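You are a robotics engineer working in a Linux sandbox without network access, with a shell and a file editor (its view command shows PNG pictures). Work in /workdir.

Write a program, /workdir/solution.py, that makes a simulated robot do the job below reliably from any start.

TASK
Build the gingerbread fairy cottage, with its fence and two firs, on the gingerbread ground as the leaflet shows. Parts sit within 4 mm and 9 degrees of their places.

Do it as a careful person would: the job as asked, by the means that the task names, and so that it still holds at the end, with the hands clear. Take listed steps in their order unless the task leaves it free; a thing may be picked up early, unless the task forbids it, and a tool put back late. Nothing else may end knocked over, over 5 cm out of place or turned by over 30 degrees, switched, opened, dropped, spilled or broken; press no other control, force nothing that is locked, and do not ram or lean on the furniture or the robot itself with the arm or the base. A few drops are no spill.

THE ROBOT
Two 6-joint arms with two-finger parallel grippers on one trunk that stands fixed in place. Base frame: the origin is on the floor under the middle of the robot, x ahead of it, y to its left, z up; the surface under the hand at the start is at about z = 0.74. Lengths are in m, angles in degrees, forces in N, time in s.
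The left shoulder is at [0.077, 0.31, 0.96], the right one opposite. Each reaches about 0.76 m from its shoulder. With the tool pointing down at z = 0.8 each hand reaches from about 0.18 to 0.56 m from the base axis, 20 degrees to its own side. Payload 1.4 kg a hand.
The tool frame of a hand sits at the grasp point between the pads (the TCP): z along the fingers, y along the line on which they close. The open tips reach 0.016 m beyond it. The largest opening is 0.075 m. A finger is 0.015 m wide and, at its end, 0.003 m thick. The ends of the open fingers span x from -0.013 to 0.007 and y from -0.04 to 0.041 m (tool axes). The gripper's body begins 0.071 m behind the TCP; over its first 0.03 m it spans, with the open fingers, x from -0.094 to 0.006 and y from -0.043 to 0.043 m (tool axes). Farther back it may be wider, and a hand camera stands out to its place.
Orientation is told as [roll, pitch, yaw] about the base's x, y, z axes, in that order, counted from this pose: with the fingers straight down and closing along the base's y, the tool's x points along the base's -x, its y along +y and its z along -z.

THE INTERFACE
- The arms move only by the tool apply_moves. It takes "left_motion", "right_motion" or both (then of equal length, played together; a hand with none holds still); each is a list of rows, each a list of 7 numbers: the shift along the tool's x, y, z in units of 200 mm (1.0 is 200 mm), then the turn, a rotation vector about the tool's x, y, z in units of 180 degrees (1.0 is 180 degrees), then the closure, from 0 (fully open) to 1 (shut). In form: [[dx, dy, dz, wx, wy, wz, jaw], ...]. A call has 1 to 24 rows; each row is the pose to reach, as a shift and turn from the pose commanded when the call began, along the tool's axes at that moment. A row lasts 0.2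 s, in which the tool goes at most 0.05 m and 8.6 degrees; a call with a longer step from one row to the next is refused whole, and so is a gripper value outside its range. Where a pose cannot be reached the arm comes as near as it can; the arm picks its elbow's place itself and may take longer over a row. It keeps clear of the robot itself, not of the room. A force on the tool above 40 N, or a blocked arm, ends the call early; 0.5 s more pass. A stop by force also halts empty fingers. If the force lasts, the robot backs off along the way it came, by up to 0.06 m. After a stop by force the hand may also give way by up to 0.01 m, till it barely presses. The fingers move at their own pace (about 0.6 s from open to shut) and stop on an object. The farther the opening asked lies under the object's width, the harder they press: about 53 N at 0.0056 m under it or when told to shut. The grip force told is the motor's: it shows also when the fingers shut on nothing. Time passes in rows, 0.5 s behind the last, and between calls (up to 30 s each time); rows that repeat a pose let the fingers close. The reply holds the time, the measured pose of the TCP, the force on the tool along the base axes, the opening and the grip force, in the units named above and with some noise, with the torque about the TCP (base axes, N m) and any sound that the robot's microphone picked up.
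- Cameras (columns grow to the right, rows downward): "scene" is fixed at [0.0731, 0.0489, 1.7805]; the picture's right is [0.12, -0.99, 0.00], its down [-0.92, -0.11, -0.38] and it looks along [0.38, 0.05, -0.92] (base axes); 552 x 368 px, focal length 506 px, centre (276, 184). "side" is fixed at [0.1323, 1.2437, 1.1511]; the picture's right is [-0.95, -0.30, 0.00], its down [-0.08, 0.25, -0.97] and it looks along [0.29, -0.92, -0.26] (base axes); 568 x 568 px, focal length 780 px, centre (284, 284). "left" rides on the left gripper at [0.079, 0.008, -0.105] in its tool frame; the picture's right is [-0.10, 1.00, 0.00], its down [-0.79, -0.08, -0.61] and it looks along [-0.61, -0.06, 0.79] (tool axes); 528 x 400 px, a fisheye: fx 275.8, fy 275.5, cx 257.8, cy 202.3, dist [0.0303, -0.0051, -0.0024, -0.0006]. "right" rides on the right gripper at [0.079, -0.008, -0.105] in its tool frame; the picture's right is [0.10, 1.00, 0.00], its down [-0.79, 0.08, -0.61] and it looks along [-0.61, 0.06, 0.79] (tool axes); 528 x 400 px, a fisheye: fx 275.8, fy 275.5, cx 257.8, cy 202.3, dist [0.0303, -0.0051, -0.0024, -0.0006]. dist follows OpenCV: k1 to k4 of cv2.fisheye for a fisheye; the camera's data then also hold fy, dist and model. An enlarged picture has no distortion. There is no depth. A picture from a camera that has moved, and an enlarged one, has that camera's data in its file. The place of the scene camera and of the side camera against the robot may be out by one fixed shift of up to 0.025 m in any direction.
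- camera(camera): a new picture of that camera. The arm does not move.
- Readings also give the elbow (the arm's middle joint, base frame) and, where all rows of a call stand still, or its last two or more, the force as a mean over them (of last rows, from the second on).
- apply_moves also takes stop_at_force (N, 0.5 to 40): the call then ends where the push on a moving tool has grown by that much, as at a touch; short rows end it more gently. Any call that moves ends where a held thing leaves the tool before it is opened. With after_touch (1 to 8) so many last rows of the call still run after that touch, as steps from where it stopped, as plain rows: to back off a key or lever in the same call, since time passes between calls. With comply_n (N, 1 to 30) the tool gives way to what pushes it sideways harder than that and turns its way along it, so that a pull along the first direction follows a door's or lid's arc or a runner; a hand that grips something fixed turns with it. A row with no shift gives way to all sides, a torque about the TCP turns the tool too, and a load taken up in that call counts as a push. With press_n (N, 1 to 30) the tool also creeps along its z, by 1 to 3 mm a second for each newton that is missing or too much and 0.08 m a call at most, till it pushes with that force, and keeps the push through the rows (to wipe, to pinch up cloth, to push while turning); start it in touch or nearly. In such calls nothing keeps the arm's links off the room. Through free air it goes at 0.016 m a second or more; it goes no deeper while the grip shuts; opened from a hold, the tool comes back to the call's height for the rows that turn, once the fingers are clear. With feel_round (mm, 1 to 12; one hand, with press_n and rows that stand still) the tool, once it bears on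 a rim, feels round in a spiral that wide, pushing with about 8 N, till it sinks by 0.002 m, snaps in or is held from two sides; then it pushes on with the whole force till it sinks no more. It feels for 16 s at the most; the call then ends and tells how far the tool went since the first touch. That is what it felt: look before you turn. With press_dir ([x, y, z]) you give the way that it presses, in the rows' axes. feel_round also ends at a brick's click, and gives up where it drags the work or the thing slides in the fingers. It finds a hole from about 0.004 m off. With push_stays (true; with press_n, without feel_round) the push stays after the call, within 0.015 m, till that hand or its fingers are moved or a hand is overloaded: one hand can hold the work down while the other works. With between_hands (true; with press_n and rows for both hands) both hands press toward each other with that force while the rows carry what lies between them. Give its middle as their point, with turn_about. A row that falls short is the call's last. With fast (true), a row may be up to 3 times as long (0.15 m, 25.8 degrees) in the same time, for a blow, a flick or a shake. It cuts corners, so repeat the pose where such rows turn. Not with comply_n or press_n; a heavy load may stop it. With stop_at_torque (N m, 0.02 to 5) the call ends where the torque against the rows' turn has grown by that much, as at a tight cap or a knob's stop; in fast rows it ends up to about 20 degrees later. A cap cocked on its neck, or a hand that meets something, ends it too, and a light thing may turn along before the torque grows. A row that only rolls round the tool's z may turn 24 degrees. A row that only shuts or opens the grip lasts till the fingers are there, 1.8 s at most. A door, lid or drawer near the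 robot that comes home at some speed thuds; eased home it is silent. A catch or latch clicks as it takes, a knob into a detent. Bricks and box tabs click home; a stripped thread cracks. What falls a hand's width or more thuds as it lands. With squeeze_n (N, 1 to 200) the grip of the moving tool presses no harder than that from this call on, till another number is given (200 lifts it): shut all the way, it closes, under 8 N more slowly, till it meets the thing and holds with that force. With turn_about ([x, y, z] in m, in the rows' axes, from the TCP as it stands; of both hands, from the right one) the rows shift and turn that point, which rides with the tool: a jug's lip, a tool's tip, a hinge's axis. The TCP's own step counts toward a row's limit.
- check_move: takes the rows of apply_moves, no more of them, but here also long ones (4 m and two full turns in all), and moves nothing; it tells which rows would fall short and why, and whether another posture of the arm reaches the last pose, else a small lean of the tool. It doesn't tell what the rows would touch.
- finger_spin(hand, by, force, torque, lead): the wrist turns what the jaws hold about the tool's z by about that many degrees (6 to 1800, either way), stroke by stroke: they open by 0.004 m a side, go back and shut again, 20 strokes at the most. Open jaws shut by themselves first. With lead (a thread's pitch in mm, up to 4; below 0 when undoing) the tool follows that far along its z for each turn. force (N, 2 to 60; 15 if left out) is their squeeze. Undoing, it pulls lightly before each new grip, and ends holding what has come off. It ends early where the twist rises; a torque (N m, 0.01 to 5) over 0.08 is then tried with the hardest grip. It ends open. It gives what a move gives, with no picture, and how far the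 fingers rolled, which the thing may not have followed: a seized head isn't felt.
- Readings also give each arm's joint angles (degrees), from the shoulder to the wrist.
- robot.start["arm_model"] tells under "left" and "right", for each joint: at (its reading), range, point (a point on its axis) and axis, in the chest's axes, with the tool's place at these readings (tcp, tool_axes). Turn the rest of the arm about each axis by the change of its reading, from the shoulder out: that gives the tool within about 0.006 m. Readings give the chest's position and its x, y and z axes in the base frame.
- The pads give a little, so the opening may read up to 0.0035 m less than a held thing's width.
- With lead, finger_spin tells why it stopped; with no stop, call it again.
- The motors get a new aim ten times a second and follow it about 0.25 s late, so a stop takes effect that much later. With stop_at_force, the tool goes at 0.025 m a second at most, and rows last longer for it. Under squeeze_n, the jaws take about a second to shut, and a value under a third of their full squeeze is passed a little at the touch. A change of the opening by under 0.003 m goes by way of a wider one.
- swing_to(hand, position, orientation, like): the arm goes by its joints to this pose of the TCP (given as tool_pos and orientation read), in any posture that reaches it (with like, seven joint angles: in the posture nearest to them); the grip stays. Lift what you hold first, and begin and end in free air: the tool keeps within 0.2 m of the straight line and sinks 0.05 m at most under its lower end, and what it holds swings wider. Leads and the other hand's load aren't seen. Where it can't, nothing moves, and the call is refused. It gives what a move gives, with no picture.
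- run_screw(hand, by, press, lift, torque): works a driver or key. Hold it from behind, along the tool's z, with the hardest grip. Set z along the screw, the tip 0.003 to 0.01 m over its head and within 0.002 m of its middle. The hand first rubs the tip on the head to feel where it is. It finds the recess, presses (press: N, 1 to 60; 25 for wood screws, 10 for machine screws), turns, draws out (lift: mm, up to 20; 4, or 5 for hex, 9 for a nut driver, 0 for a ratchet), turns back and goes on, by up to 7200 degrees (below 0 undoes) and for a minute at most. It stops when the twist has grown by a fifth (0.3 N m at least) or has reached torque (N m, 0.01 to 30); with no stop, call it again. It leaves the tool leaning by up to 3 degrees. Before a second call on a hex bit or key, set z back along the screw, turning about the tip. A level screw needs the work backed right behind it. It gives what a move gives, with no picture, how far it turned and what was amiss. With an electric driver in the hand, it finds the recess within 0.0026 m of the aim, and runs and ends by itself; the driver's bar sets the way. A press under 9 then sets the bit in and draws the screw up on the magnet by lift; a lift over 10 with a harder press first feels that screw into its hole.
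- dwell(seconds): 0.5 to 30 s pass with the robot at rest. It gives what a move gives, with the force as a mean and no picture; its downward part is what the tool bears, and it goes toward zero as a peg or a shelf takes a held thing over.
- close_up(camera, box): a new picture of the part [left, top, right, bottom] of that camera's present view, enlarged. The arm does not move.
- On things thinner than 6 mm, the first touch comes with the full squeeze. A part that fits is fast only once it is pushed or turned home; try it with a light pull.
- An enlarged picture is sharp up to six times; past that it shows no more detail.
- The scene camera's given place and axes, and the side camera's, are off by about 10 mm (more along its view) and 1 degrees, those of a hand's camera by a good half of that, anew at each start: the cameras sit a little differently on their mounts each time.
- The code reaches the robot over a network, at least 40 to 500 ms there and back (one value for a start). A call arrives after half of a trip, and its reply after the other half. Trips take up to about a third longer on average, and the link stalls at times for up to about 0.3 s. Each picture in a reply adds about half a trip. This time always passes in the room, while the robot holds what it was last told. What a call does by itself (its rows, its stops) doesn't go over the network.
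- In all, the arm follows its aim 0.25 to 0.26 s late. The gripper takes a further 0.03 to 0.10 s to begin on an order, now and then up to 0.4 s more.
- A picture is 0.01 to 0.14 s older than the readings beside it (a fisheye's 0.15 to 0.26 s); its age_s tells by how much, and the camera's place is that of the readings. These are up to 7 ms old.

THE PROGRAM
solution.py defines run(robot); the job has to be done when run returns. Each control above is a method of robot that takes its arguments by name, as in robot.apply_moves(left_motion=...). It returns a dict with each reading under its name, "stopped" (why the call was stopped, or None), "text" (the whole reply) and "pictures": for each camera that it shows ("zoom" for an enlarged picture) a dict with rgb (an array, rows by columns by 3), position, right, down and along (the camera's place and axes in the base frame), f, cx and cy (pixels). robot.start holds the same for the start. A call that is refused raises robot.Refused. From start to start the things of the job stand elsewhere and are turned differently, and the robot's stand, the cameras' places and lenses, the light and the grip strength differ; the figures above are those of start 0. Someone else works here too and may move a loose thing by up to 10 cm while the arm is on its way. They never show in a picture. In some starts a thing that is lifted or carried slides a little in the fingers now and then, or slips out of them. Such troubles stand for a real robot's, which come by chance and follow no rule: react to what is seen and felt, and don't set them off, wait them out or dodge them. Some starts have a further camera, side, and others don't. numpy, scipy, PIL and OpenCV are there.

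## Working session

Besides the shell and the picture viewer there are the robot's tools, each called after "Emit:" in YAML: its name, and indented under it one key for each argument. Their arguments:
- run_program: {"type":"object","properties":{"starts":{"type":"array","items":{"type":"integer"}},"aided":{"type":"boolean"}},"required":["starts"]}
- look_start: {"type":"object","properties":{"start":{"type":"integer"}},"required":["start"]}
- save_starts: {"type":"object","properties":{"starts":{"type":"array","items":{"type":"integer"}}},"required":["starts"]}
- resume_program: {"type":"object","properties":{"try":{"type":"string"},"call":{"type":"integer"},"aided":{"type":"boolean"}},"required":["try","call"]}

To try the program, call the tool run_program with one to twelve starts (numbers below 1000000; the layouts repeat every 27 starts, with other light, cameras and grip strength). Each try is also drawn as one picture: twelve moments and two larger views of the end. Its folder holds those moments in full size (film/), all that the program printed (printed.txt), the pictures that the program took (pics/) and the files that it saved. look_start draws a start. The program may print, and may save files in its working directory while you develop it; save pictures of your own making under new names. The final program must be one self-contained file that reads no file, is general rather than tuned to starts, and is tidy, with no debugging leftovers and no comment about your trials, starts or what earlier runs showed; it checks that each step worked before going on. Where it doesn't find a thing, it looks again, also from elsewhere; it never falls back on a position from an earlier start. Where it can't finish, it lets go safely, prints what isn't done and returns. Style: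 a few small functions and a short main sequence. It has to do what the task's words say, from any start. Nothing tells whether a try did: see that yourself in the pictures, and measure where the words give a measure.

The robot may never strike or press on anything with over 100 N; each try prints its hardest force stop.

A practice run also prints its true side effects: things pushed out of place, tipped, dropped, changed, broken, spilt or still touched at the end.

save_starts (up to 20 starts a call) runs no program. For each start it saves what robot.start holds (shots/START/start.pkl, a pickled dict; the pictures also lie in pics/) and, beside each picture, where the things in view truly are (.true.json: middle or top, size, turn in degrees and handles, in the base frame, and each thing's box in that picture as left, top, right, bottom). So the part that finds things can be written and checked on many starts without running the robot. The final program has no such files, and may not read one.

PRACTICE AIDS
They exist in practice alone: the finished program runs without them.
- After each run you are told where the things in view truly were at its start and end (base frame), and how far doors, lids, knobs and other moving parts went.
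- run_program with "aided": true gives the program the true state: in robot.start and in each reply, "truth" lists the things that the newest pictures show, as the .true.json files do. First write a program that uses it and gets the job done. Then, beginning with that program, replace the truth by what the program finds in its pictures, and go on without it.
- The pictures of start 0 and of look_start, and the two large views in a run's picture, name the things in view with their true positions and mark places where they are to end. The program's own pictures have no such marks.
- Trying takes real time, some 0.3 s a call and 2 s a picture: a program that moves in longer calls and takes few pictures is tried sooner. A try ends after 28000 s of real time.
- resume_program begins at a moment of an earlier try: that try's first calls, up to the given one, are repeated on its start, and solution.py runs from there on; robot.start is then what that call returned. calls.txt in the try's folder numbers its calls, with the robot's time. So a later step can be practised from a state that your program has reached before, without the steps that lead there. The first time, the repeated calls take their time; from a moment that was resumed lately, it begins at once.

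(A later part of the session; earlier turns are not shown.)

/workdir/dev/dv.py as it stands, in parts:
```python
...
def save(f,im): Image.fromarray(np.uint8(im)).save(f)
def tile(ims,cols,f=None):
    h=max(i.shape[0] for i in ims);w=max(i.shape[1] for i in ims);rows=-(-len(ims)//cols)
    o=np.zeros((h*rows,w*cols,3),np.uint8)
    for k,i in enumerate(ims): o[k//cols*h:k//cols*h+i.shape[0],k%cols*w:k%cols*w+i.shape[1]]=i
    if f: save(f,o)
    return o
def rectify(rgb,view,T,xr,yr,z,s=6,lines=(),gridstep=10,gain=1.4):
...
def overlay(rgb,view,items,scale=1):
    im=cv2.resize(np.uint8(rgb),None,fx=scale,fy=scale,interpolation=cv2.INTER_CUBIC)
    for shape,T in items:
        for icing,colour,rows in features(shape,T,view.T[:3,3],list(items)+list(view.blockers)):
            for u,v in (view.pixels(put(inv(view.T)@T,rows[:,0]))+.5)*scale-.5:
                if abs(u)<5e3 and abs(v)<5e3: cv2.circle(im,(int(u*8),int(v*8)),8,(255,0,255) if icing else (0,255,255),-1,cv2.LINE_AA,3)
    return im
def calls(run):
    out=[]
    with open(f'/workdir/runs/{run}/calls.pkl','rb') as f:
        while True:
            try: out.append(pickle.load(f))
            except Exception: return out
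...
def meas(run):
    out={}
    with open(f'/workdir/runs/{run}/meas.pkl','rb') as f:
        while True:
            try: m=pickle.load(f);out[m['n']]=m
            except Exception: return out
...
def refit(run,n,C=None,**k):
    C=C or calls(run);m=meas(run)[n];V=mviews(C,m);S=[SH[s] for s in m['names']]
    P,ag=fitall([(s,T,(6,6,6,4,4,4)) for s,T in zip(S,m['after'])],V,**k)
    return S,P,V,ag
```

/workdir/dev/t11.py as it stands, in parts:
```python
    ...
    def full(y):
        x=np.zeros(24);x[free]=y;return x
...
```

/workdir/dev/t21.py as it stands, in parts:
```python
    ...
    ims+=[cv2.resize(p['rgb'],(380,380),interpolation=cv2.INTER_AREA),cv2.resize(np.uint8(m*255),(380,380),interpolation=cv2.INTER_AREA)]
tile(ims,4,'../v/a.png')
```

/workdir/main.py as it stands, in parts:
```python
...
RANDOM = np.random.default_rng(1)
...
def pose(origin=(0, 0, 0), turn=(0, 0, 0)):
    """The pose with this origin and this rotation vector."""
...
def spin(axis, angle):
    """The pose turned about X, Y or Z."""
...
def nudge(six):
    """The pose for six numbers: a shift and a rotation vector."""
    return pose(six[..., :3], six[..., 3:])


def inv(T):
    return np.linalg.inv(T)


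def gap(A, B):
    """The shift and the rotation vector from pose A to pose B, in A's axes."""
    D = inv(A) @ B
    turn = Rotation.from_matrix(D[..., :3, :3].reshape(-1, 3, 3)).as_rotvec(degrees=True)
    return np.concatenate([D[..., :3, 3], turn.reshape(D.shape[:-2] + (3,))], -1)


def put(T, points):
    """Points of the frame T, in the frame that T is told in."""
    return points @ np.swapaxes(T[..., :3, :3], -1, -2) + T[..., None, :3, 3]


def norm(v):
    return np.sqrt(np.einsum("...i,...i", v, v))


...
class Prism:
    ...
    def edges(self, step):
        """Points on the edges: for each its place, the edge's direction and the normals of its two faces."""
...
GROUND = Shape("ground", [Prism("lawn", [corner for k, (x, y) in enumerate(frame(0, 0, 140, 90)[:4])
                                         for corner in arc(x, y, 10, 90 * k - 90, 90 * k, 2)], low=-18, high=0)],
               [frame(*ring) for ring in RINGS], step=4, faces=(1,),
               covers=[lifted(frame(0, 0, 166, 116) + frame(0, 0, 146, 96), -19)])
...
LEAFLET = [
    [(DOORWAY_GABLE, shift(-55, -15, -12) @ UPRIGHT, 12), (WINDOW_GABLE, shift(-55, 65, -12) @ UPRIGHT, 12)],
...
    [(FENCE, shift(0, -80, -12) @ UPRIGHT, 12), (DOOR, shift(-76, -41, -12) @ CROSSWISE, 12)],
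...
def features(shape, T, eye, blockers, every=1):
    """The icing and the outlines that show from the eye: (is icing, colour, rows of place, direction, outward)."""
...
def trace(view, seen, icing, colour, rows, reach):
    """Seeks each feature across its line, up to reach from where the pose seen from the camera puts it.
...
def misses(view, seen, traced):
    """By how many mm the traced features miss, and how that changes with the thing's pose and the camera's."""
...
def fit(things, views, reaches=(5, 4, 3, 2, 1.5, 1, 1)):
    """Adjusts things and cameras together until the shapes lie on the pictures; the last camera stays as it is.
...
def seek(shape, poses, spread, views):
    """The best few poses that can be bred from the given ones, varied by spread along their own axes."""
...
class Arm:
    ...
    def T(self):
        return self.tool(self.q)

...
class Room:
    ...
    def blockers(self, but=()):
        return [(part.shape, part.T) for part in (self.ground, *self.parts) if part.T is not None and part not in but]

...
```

View /workdir/v/a.png

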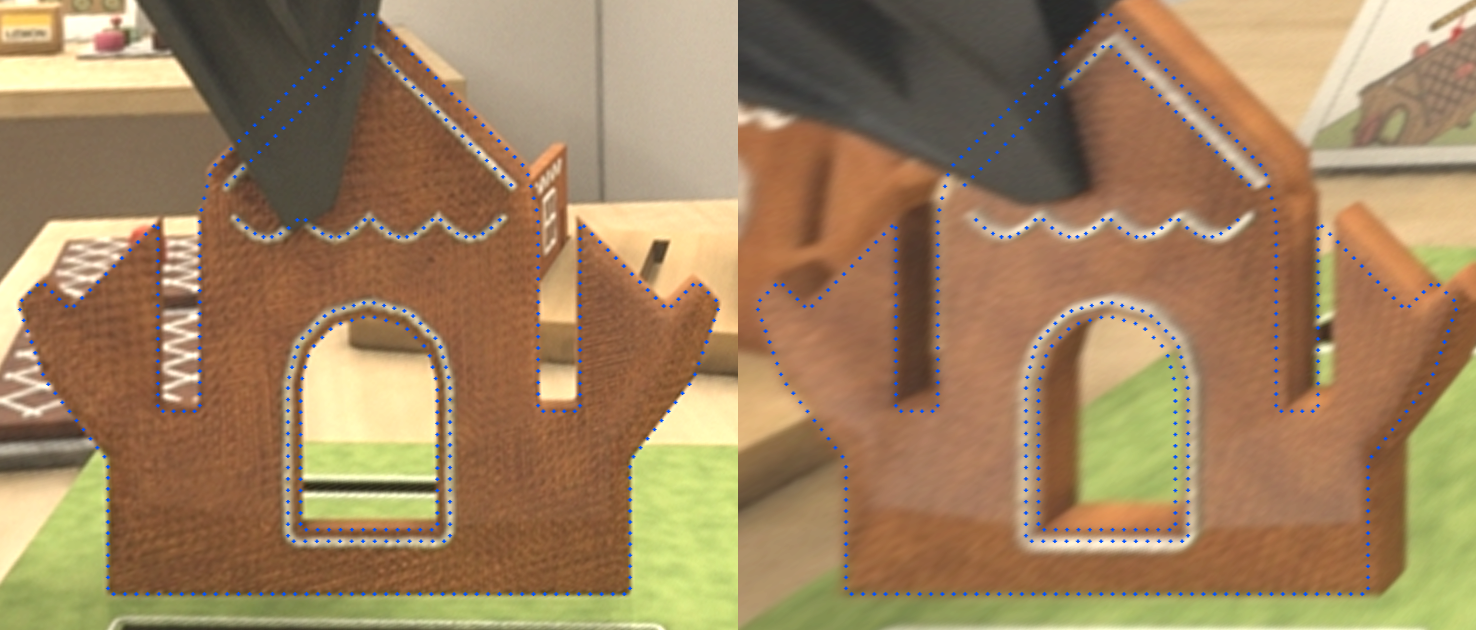

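```bash
cd /workdir/dev && python3 - <<'E'
from dv import *
ims=[]
for run,n in (('011_start8',70),('011_start0',84)):
    C=calls(run);S,P,V,ag=refit(run,n,C);m=meas(run)[n]
    print(run,'before->after',gap(m['before'][0],m['after'][0]))
    for k,v in enumerate(V):
        best=None
        for t in range(12):
            T0=P[0]@pose(S[0].middle)@nudge(RANDOM.normal(size=6)*(3,3,3,2,2,2))@pose(-S[0].middle)
            Q,a=fit([(S[0],T0,(10,10,10,5,5,5)),(GROUND,P[1],(10,10,10,5,5,5))],[v],reaches=(5,5,4,4,3,3,2,2,1.5,1,1))
            if best is None or a[0,0]>best[0]: best=a[0,0],Q
        Q=best[1];print(' view',k,f'{best[0]:.2f}','rel',gap(LEAFLET[0][0][1],inv(Q[1])@Q[0]@(spin(Y,180) if (inv(Q[1])@Q[0])[0,0]<0 else np.eye(4))),'vs joint',gap(P[0],Q[0]),'ground',gap(P[1],Q[1]))
        if k==0 and not ims:
            face=3.5*np.sign(put(inv(Q[0]),v.T[None,:3,3])[0,2])
            L=[r[0][:2] for r in S[0].edges[0] if r[0][2]==face]+[r[0][:2] for r in S[0].icing if r[0][2]*face>0]
            ims.append(rectify(v.rgb,v,Q[0],(-82,82),(-8,132),face,s=4.5,lines=L,gridstep=0,gain=1.6))
        if k==1: ims.append(np.clip(overlay(v.rgb,v,list(zip(S,Q)),1.6)[100:730,250:650]*1.4,0,255))
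save('../v/a.png',np.hstack(ims))
E
```

```text
011_start8 before->after [-0.06  3.47 -2.4   1.14  0.19  0.4 ]
 view 0 0.39 rel [-6.65 24.9  -6.84  0.27 -0.28  0.5 ] vs joint [-5.14 -2.63 -3.67 -0.87 -0.1  -0.14] ground [ 0.98 -0.31  2.27 -0.67 -0.09  0.  ]
 view 1 0.72 rel [ 3.64 16.23 -3.48  0.86  0.1   7.41] vs joint [  4.15 -13.76  -0.38   0.51   0.25   6.44] ground [ 0.09 -0.07 -0.3   0.1   0.23 -0.05]
011_start0 before->after [ 0.38  0.04  0.02 -0.18  0.13  0.22]
 view 0 0.83 rel [-3.82 21.1  -5.41  1.03  3.23 -0.86] vs joint [-0.94 -2.09 -5.17  1.14  2.78 -0.94] ground [-0.28  0.95 -1.9  -0.04  0.6   0.07]
 view 1 0.62 rel [-5.64 19.16 -0.99  1.1  -0.64 -2.96] vs joint [-2.62 -2.95 -0.08  0.91 -1.13 -2.27] ground [ 0.03  0.2  -0.07 -0.35 -0.18  0.03]
```

View /workdir/v/a.png

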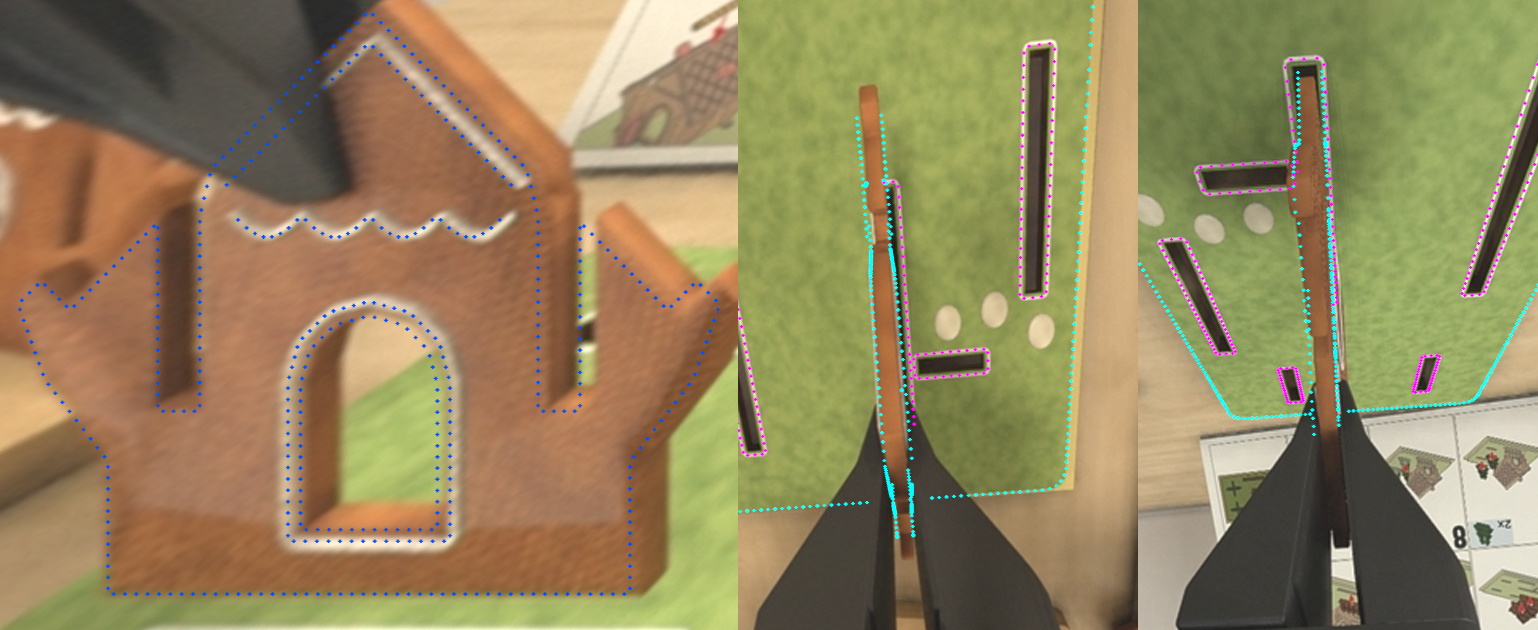

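```bash
cd /workdir/dev && python3 - <<'E'
from dv import *
run,n='011_start8',70
C=calls(run);S,P,V,ag=refit(run,n,C);v=V[0];v.T=P[2];s=S[0]
about=P[0]@pose(s.middle)@nudge(RANDOM.normal(size=(20000,6))*7)@pose(-s.middle)
Ts,r=seek(s,about,np.full(6,3.),[v]);print(r,gap(P[0],Ts[0]))
(Q,),a=fit([(s,Ts[0],(10,10,10,5,5,5))],[v],reaches=(2,2,1.5,1.5,1,1));print(a,gap(P[0],Q))
for g in features(s,Q,v.T[:3,3],[(s,Q)]+v.blockers):
    tr,cnt=trace(v,inv(v.T)@Q,*g,2);ms=misses(v,inv(v.T)@Q,tr)[0];print(g[0],cnt,len(tr),np.percentile(abs(ms),[25,50,75]))
print(v.blockers[0][0].opening,v.blockers[1][0].opening,[getattr(b[0],'name','') for b in v.blockers], norm(Q[:3,3]-v.T[:3,3]))
face=3.5*np.sign(put(inv(Q),v.T[None,:3,3])[0,2])
L=[r[0][:2] for r in s.edges[0] if r[0][2]==face]+[r[0][:2] for r in s.icing if r[0][2]*face>0]
a=rectify(v.rgb,v,Q,(-85,92),(-8,132),face,s=4.5,lines=L,gridstep=0,gain=1.6)
b=np.clip(overlay(v.rgb,v,[(s,Q)],1.2)*1.4,0,255)
tile([a,b],2,'../v/a.png')
E
```

```text
[1.03 1.03 1.03 1.01] [ 4.12  1.73  1.54 -0.26  1.03 -0.32]
[[0.34]] [ 0.24 -0.31 -0.19 -0.66  0.68 -0.6 ]
True 124 72 [0.04 0.07 0.14]
False 293 184 [0.08 0.68 1.62]
5 75 ['', '', 'window gable', 'wall', 'wall'] 376.18620716863154
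```

View /workdir/v/a.png

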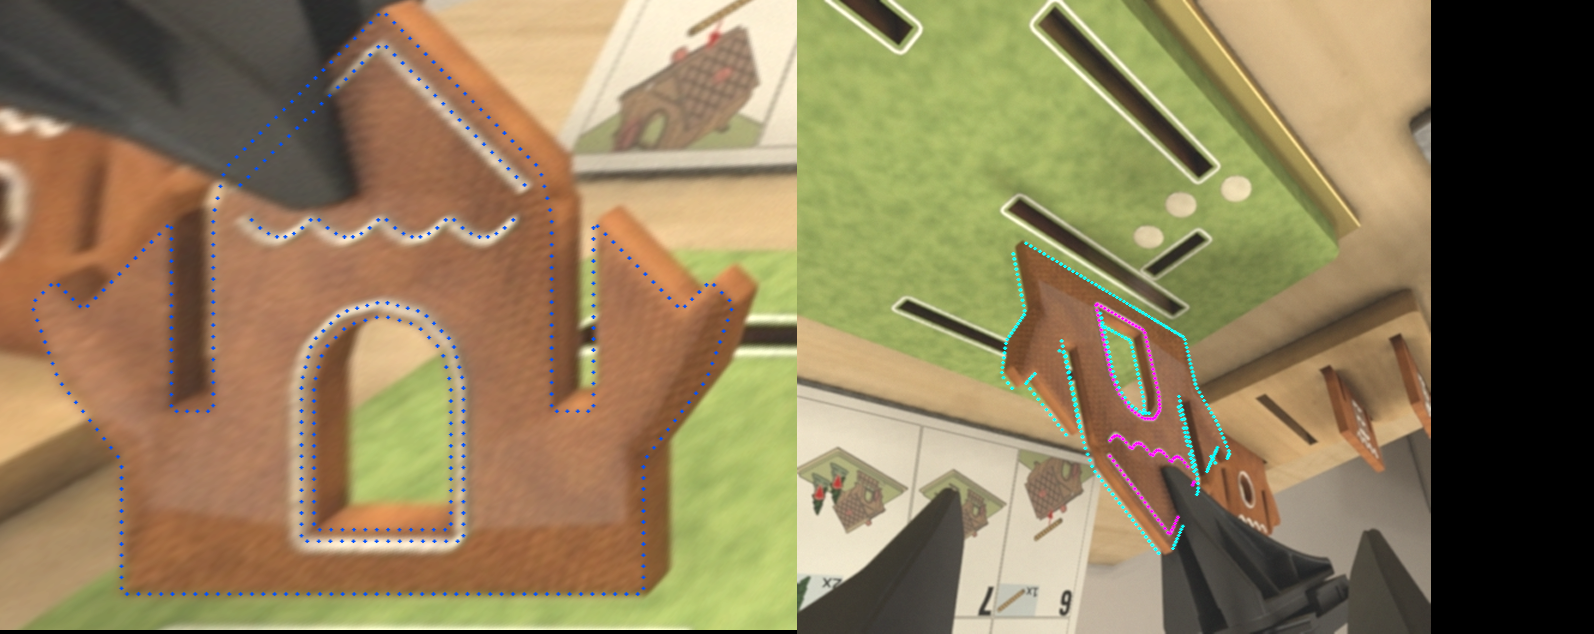

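```bash
cd /workdir; ls; wc -l src/*.py dev/*.py
```

```text
build.sh
dev
ls_truth.py
main.py
mont.py
pics
runs
shots
solution.py
src
start0
v
    89 src/10_geometry.py
   143 src/20_shapes.py
    43 src/25_parts.py
   211 src/30_vision.py
   200 src/40_arm.py
   148 src/50_room.py
   116 src/60_look.py
   109 src/65_find.py
   128 src/70_grips.py
   198 src/80_work.py
    52 dev/arm0.py
    16 dev/cal1.py
    32 dev/cal2.py
     1 dev/cal3.py
   109 dev/dv.py
    65 dev/exp1.py
    30 dev/exp2.py
    14 dev/exp3.py
    10 dev/faces.py
    27 dev/fake.py
    47 dev/gfit.py
    47 dev/kin.py
    60 dev/log.py
    57 dev/mock.py
    27 dev/reach.py
    26 dev/rec.py
    64 dev/shp.py
    17 dev/t1.py
    10 dev/t10.py
    28 dev/t11.py
    11 dev/t12.py
     9 dev/t13.py
    30 dev/t14.py
    32 dev/t15.py
    21 dev/t16.py
    10 dev/t17.py
     9 dev/t18.py
     7 dev/t19.py
     4 dev/t2.py
    24 dev/t20.py
    14 dev/t21.py
    31 dev/t22.py
    12 dev/t23.py
    22 dev/t3.py
    12 dev/t4.py
    22 dev/t5.py
    17 dev/t6.py
    10 dev/t7.py
    14 dev/t8.py
    15 dev/t9.py
    35 dev/util.py
  2485 total
```

```bash
cd /workdir; cat src/00*.py src/10_geometry.py src/20_shapes.py src/25_parts.py
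```

```text
"""Builds the gingerbread fairy cottage in the order of its leaflet.

Every part is found and measured by fitting its outline and icing to pictures of the hand cameras.
One hand carries a part while the other watches it go into its place.
Lengths are in mm and angles in degrees; a pose is a 4 x 4 matrix, or a stack of them.
"""
import functools

import cv2
import numpy as np
from scipy.ndimage import gaussian_filter1d
from scipy.optimize import least_squares
from scipy.spatial.transform import Rotation

X, Y, Z = np.eye(3)
TABLE, RACKED, LAWN = 740.0, 746.0, 762.0  # heights: table, foot of a racked plate, top of the ground
RANDOM = np.random.default_rng(1)


class Trouble(Exception):
    """A step did not work."""


# ---------------------------------------------------------------- poses

def pose(origin=(0, 0, 0), turn=(0, 0, 0)):
    """The pose with this origin and this rotation vector."""
    origin, turn = np.broadcast_arrays(np.asarray(origin, float), np.asarray(turn, float))
    T = np.zeros(origin.shape[:-1] + (4, 4))
    axes = Rotation.from_rotvec(np.radians(turn).reshape(-1, 3)).as_matrix()
    T[..., :3, :3] = axes.reshape(origin.shape + (3,))
    T[..., :3, 3] = origin
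    T[..., 3, 3] = 1
    return T


def spin(axis, angle):
    """The pose turned about X, Y or Z."""
    angle = np.radians(angle)
    i, j = (axis.argmax() + 1) % 3, (axis.argmax() + 2) % 3
    T = np.zeros(np.shape(angle) + (4, 4)) + np.eye(4)
    T[..., i, i] = T[..., j, j] = np.cos(angle)
    T[..., j, i], T[..., i, j] = np.sin(angle), -np.sin(angle)
    return T


def shift(x=0.0, y=0.0, z=0.0):
    return np.array([[1.0, 0, 0, x], [0, 1, 0, y], [0, 0, 1, z], [0, 0, 0, 1]])


def nudge(six):
    """The pose for six numbers: a shift and a rotation vector."""
    return pose(six[..., :3], six[..., 3:])


def inv(T):
    return np.linalg.inv(T)


def gap(A, B):
    """The shift and the rotation vector from pose A to pose B, in A's axes."""
    D = inv(A) @ B
    turn = Rotation.from_matrix(D[..., :3, :3].reshape(-1, 3, 3)).as_rotvec(degrees=True)
    return np.concatenate([D[..., :3, 3], turn.reshape(D.shape[:-2] + (3,))], -1)


def put(T, points):
    """Points of the frame T, in the frame that T is told in."""
    return points @ np.swapaxes(T[..., :3, :3], -1, -2) + T[..., None, :3, 3]


def norm(v):
    return np.sqrt(np.einsum("...i,...i", v, v))


def unit(v):
    return v / (norm(v)[..., None] + 1e-12)


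def grid(*axes):
    """All combinations of the axes' values, one to a row."""
    return np.stack(np.meshgrid(*axes, indexing="ij"), -1).reshape(-1, len(axes))


def thin(rows, count):
    """At most about count of the rows, evenly spread."""
    return rows[::max(1, round(len(rows) / count))]


# ---------------------------------------------------------------- shapes

def along(line, step):
    """Points spread along a polyline, with the direction of the line at each."""
    line = np.asarray(line, float)
    points, ways = [], []
    for a, b in zip(line, line[1:]):
        count = max(1, round(norm(b - a) / step))
        points += [a + (b - a) * (k + 0.5) / count for k in range(count)]
        ways += [unit(b - a)] * count
    return np.array(points), np.array(ways)


def lifted(flat, z):
    return np.c_[flat, np.full(len(flat), z)]


class Prism:
    """A counter-clockwise outline in x and y, with clockwise holes, that fills z from low to high."""

    def __init__(self, colour, outline, holes=(), low=-3.5, high=3.5):
        self.colour, self.low, self.high = colour, low, high
        self.loops = [np.array(loop, float) for loop in (outline, *holes)]
        self.corner = self.loops[0].min(0) - 30
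        size = (self.loops[0].max(0) + 30 - self.corner) * 2
        inside = np.zeros(size[::-1].astype(int), np.uint8)
        cv2.fillPoly(inside, [np.int32((loop - self.corner) * 32) for loop in self.loops], 1, shift=4)
        self.field = (cv2.distanceTransform(1 - inside, cv2.DIST_L2, 5)
                      - cv2.distanceTransform(inside, cv2.DIST_L2, 5)) / 2

    def rim(self, points):
        """How far the points lie outside the outline, seen along z."""
        cell = ((points[..., :2] - self.corner) * 2 + 0.5).astype(np.int32)
        rows, columns = self.field.shape
        return self.field[cell[..., 1].clip(0, rows - 1), cell[..., 0].clip(0, columns - 1)]

    def distance(self, points):
        return np.maximum(self.rim(points), np.maximum(self.low - points[..., 2], points[..., 2] - self.high))

    def edges(self, step):
        """Points on the edges: for each its place, the edge's direction and the normals of its two faces."""
        rows = []
        for loop in self.loops:
            points, ways = along([*loop, loop[0]], step)
            ways = lifted(ways, 0)
            for z, face in (self.low, -Z), (self.high, Z):
                rows.append(np.stack([lifted(points, z), ways, np.cross(ways, Z), face + 0 * ways], 1))
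            sides = np.cross(lifted(unit(np.roll(loop, -1, 0) - loop), 0), Z)
            if self.high - self.low > 10:
                for z in np.arange(self.low + step / 2, self.high, step):
                    rows.append(np.stack([lifted(loop, z), Z + 0 * sides, sides, np.roll(sides, 1, 0)], 1))
        return np.concatenate(rows)

    def faces(self, step):
        """Points spread over the inside of both faces."""
        low, high = self.loops[0].min(0), self.loops[0].max(0)
        flat = grid(*[np.arange(a + (b - a) % step / 2, b, step) for a, b in zip(low, high)])
        flat = flat[self.rim(flat) < -2]
        return np.r_[lifted(flat, self.low), lifted(flat, self.high)]


def probes(groups):
    """Rows of a point and what a picture earns there for the first material, the second and icing."""
    groups = [(thin(points, 60), earns) for points, earns in groups]
    return np.float32([[*point, *np.divide(earns, len(points))] for points, earns in groups for point in points])


class Shape:
    """Prisms, with lines of icing on the faces of the first.

    spans are where fingers that come from a face can hold it: x, y, the direction they close in, and the width.
    necks are where fingers that come from the top can hold it by both edges: y of their tips, and the width.
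    covers are flat polygons that stand for it in a picture.
    """

    def __init__(self, name, prisms, icing=(), spans=(), necks=(), covers=None, step=2.5, faces=(-1, 1)):
        self.name, self.prisms, self.spans, self.necks, body = name, prisms, spans, necks, prisms[0]
        self.covers = [lifted(body.loops[0], z) for z in (body.low, body.high)] if covers is None else covers
        self.colour = body.colour
        self.edges = [prism.edges(step) for prism in prisms]
        self.icing = np.zeros((0, 3, 3))  # place, direction, normal of the face
        for line in icing:
            points, ways = along(line, step)
            for face in faces:
                rows = [lifted(points, face * (body.high + BEAD)), lifted(ways, 0), np.tile(face * Z, (len(points), 1))]
                self.icing = np.r_[self.icing, np.stack(rows, 1)]
        self.cloud = np.concatenate([e[::2, 0] for e in self.edges] + [prism.faces(8) for prism in prisms])
        self.middle = (self.cloud.min(0) + self.cloud.max(0)).round() / 2
        self.radius = norm(self.cloud - self.middle).max()
        self.probes = self.face_probes() if icing else self.rod_probes()

    def face_probes(self):
        body = self.prisms[0]
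        face, icing = (points[points[:, 2] > body.high - 1] for points in (body.faces(4), self.icing[:, 0]))
        plain = face[norm(face[:, None] - icing).min(1) > 4]
        edges = self.edges[0][self.edges[0][:, 3, 2] > 0.5]
        around = edges[:, 0] + 7 * edges[:, 2]
        groups = [(plain, (1, 0, -1)), (icing, (0, 0, 1.5)), (around[body.rim(around) > 5], (-0.4, 0, 0))]
        return probes(groups + [(prism.faces(3), (0, 0.5, 0)) for prism in self.prisms[1:]])

    def rod_probes(self):
        end = self.prisms[0].high
        length = np.linspace(2 - end, end - 2, 25)
        return probes([(grid((-3, 3), (0,), length), (2.2, 0, 0)), (grid((-12, 12), (0,), length), (-2.2, 0, 0)),
                       (grid((0,), (0,), (-end - 9, -end - 5, end + 5, end + 9)), (-0.6, 0, 0))])

    def distance(self, points):
        return np.min([prism.distance(points) for prism in self.prisms], 0)


def mirrored(*half):
    """The whole outline for its right half."""
    return [*half, *[(-x, y) for x, y in half[::-1] if x]]


def arc(x, y, radius, start, end, pieces):
    angles = np.radians(np.linspace(start, end, pieces + 1))
    return [(x + radius * np.cos(a), y + radius * np.sin(a)) for a in angles]


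def frame(x, y, half_x, half_y):
    return [(x + a * half_x, y + b * half_y) for a, b in ((1, -1), (1, 1), (-1, 1), (-1, -1), (1, -1))]


def scallops(left, right, y, count, sag):
    """A line that hangs in bows between two ends."""
    t = np.linspace(0, count, 4 * count + 1)
    return np.c_[left + (right - left) * t / count, y - sag * np.abs(np.sin(np.pi * t))]


def tiers(y):
    return [(x, y + up) for x, up in ((36, 0), (36, 3), (19.1, 30.6), (28.2, 30.6), (12.2, 56.8), (19.3, 56.8))]


def snow(y):
    return [scallops(8 * side, end * side, y + up, 2, 5) for side in (1, -1) for end, up in ((26, 17.8), (21, 41))]


def lattice():
    ends = [(c, max(-41, c - 55), min(41, c + 55)) for c in range(-78, 79, 26)]
    return [[(a, slope * (a - c)), (b, slope * (b - c))] for c, a, b in ends for slope in (1, -1)]


BEAD = 0.5  # height of an icing line's middle over its face
GABLE = mirrored((58, 0), (58, 29.5), (72, 47.6), (78, 64.4), (72.8, 69.5), (66.4, 63.1), (46.9, 82.6), (46.9, 40.6),
                 (37.6, 40.6), (37.6, 84), (35, 94.5), (0, 129.6))
GABLE_ICING = [[(-32.5, 90), (0, 122.5), (32.5, 90)], scallops(-30, 30, 84, 4, 5)]
DOORWAY_GABLE = Shape("doorway gable", [Prism("ginger", GABLE, [[(15.2, 14.3), (-15.2, 14.3), *arc(0, 46.6, 15.2, 180, 0, 6)]])],
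                      GABLE_ICING + [[(18, 11.7), (-18, 11.7), *arc(0, 47, 18, 180, 0, 6), (18, 11.7)]],
                      spans=[(0, 7, 90, 14), (36.5, 23, 0, 43), (-36.5, 23, 0, 43)], necks=[(88, 72)])
WINDOW_GABLE = Shape("window gable", [Prism("ginger", GABLE, [arc(0, 52, 12.7, 360, 30, 11)])],
                     GABLE_ICING + [arc(0, 52, 15, 0, 360, 12)], spans=[(0, 21, 90, 42)], necks=[(88, 72)])
WALL = Shape("wall", [Prism("ginger", mirrored((34, 0), (35.7, 1.7), (35.7, 30.8), (44.7, 30.8), (44.7, 1.7), (46.4, 0), (58, 0), (58, 60)))],
             [frame(0, 33.2, 14, 12.2), [(0, 21), (0, 45.4)], [(-14, 33.2), (14, 33.2)], scallops(-32, 32, 56.7, 4, 5.2)],
             spans=[(x, 30, 90, 60) for x in (-20, 0, 20)])
DOOR = Shape("door", [Prism("red", [(-15, 0), (15, 0), *arc(0, 42.6, 15, 0, 180, 6)])],
             [[(-10.2, 16.5), (10.2, 16.5), *arc(0, 42.9, 10.2, 0, 180, 6), (-10.2, 16.5)]],
             spans=[(0, 14, 0, 30), (0, 34, 0, 30)], necks=[(30, 30)], step=1.5)
FENCE = Shape("fence", [Prism("ginger", mirrored((45, 0), (45, 39), (36, 50), (27, 39), (18, 50), (9, 39), (0, 50)))],
              [[(x, 15), (x, 41)] for x in range(-36, 37, 18)] + [[(-42, 31.7), (42, 31.7)]],
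              spans=[(x, 25, 90, 50) for x in (-18, 0, 18)])
FORK = Shape("forked fir half", [Prism("fir", mirrored((24, 0), (24, 12), *tiers(12), (10.7, 84), (6.6, 84), (4.6, 82), (4.6, 47.4)))],
             snow(12), spans=[(0, 43, 0, 56), (0, 4, 0, 48)], necks=[(61, 38)])
POINT = Shape("pointed fir half", [Prism("fir", mirrored((4.6, 37.2), (4.6, 2), (6.6, 0), *tiers(0), (0, 92)))],
              snow(0) + [scallops(-11, 11, 68.8, 2, 5.2)], spans=[(0, 31, 0, 56), (0, 57, 0, 38)], necks=[(49, 38)])
ROOF = Shape("roof", [Prism("cocoa", frame(0, 0, 46, 60)[:4]), Prism("red", arc(0, 0, 8.8, 0, 345, 23), low=3.5, high=18)],
             lattice(), step=4, faces=(1,))
ROLL = Shape("ridge roll", [Prism("wafer", arc(0, 0, 6.5, 0, 345, 23), low=-60, high=60)], covers=[])
RINGS = [(-55, 65, 61, 6), (-55, -15, 61, 6), (-76, -41, 6, 18), (0, -80, 48, 6), (95, 52, 27, 6), (98, -45, 27, 6)]
GROUND = Shape("ground", [Prism("lawn", [corner for k, (x, y) in enumerate(frame(0, 0, 140, 90)[:4])
                                         for corner in arc(x, y, 10, 90 * k - 90, 90 * k, 2)], low=-18, high=0)],
               [frame(*ring) for ring in RINGS], step=4, faces=(1,),
               covers=[lifted(frame(0, 0, 166, 116) + frame(0, 0, 146, 96), -19)])

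# The leaflet: each part, its place on the ground, and how far above that place it first meets something.
UPRIGHT, CROSSWISE = spin(X, 90), spin(Z, 90) @ spin(X, 90)
LEAFLET = [
    [(DOORWAY_GABLE, shift(-55, -15, -12) @ UPRIGHT, 12), (WINDOW_GABLE, shift(-55, 65, -12) @ UPRIGHT, 12)],
    [(WALL, shift(x, 25, 0) @ CROSSWISE, 80) for x in (-96.2, -13.8)],
    [(FENCE, shift(0, -80, -12) @ UPRIGHT, 12), (DOOR, shift(-76, -41, -12) @ CROSSWISE, 12)],
    [(ROOF, shift(-55 + 36 * side, 25, 86.8) @ spin(Y, 45 * side), 10) for side in (-1, 1)],
    [(ROLL, shift(-55, 25, 125) @ UPRIGHT, 10)],
    [(FORK, shift(x, y, -12) @ UPRIGHT, 12) for x, y, _, _ in RINGS[4:]],
    [(POINT, shift(x, y, 0) @ CROSSWISE, 72) for x, y, _, _ in RINGS[4:]]]

cat: 'src/00*.py': No such file or directory
```

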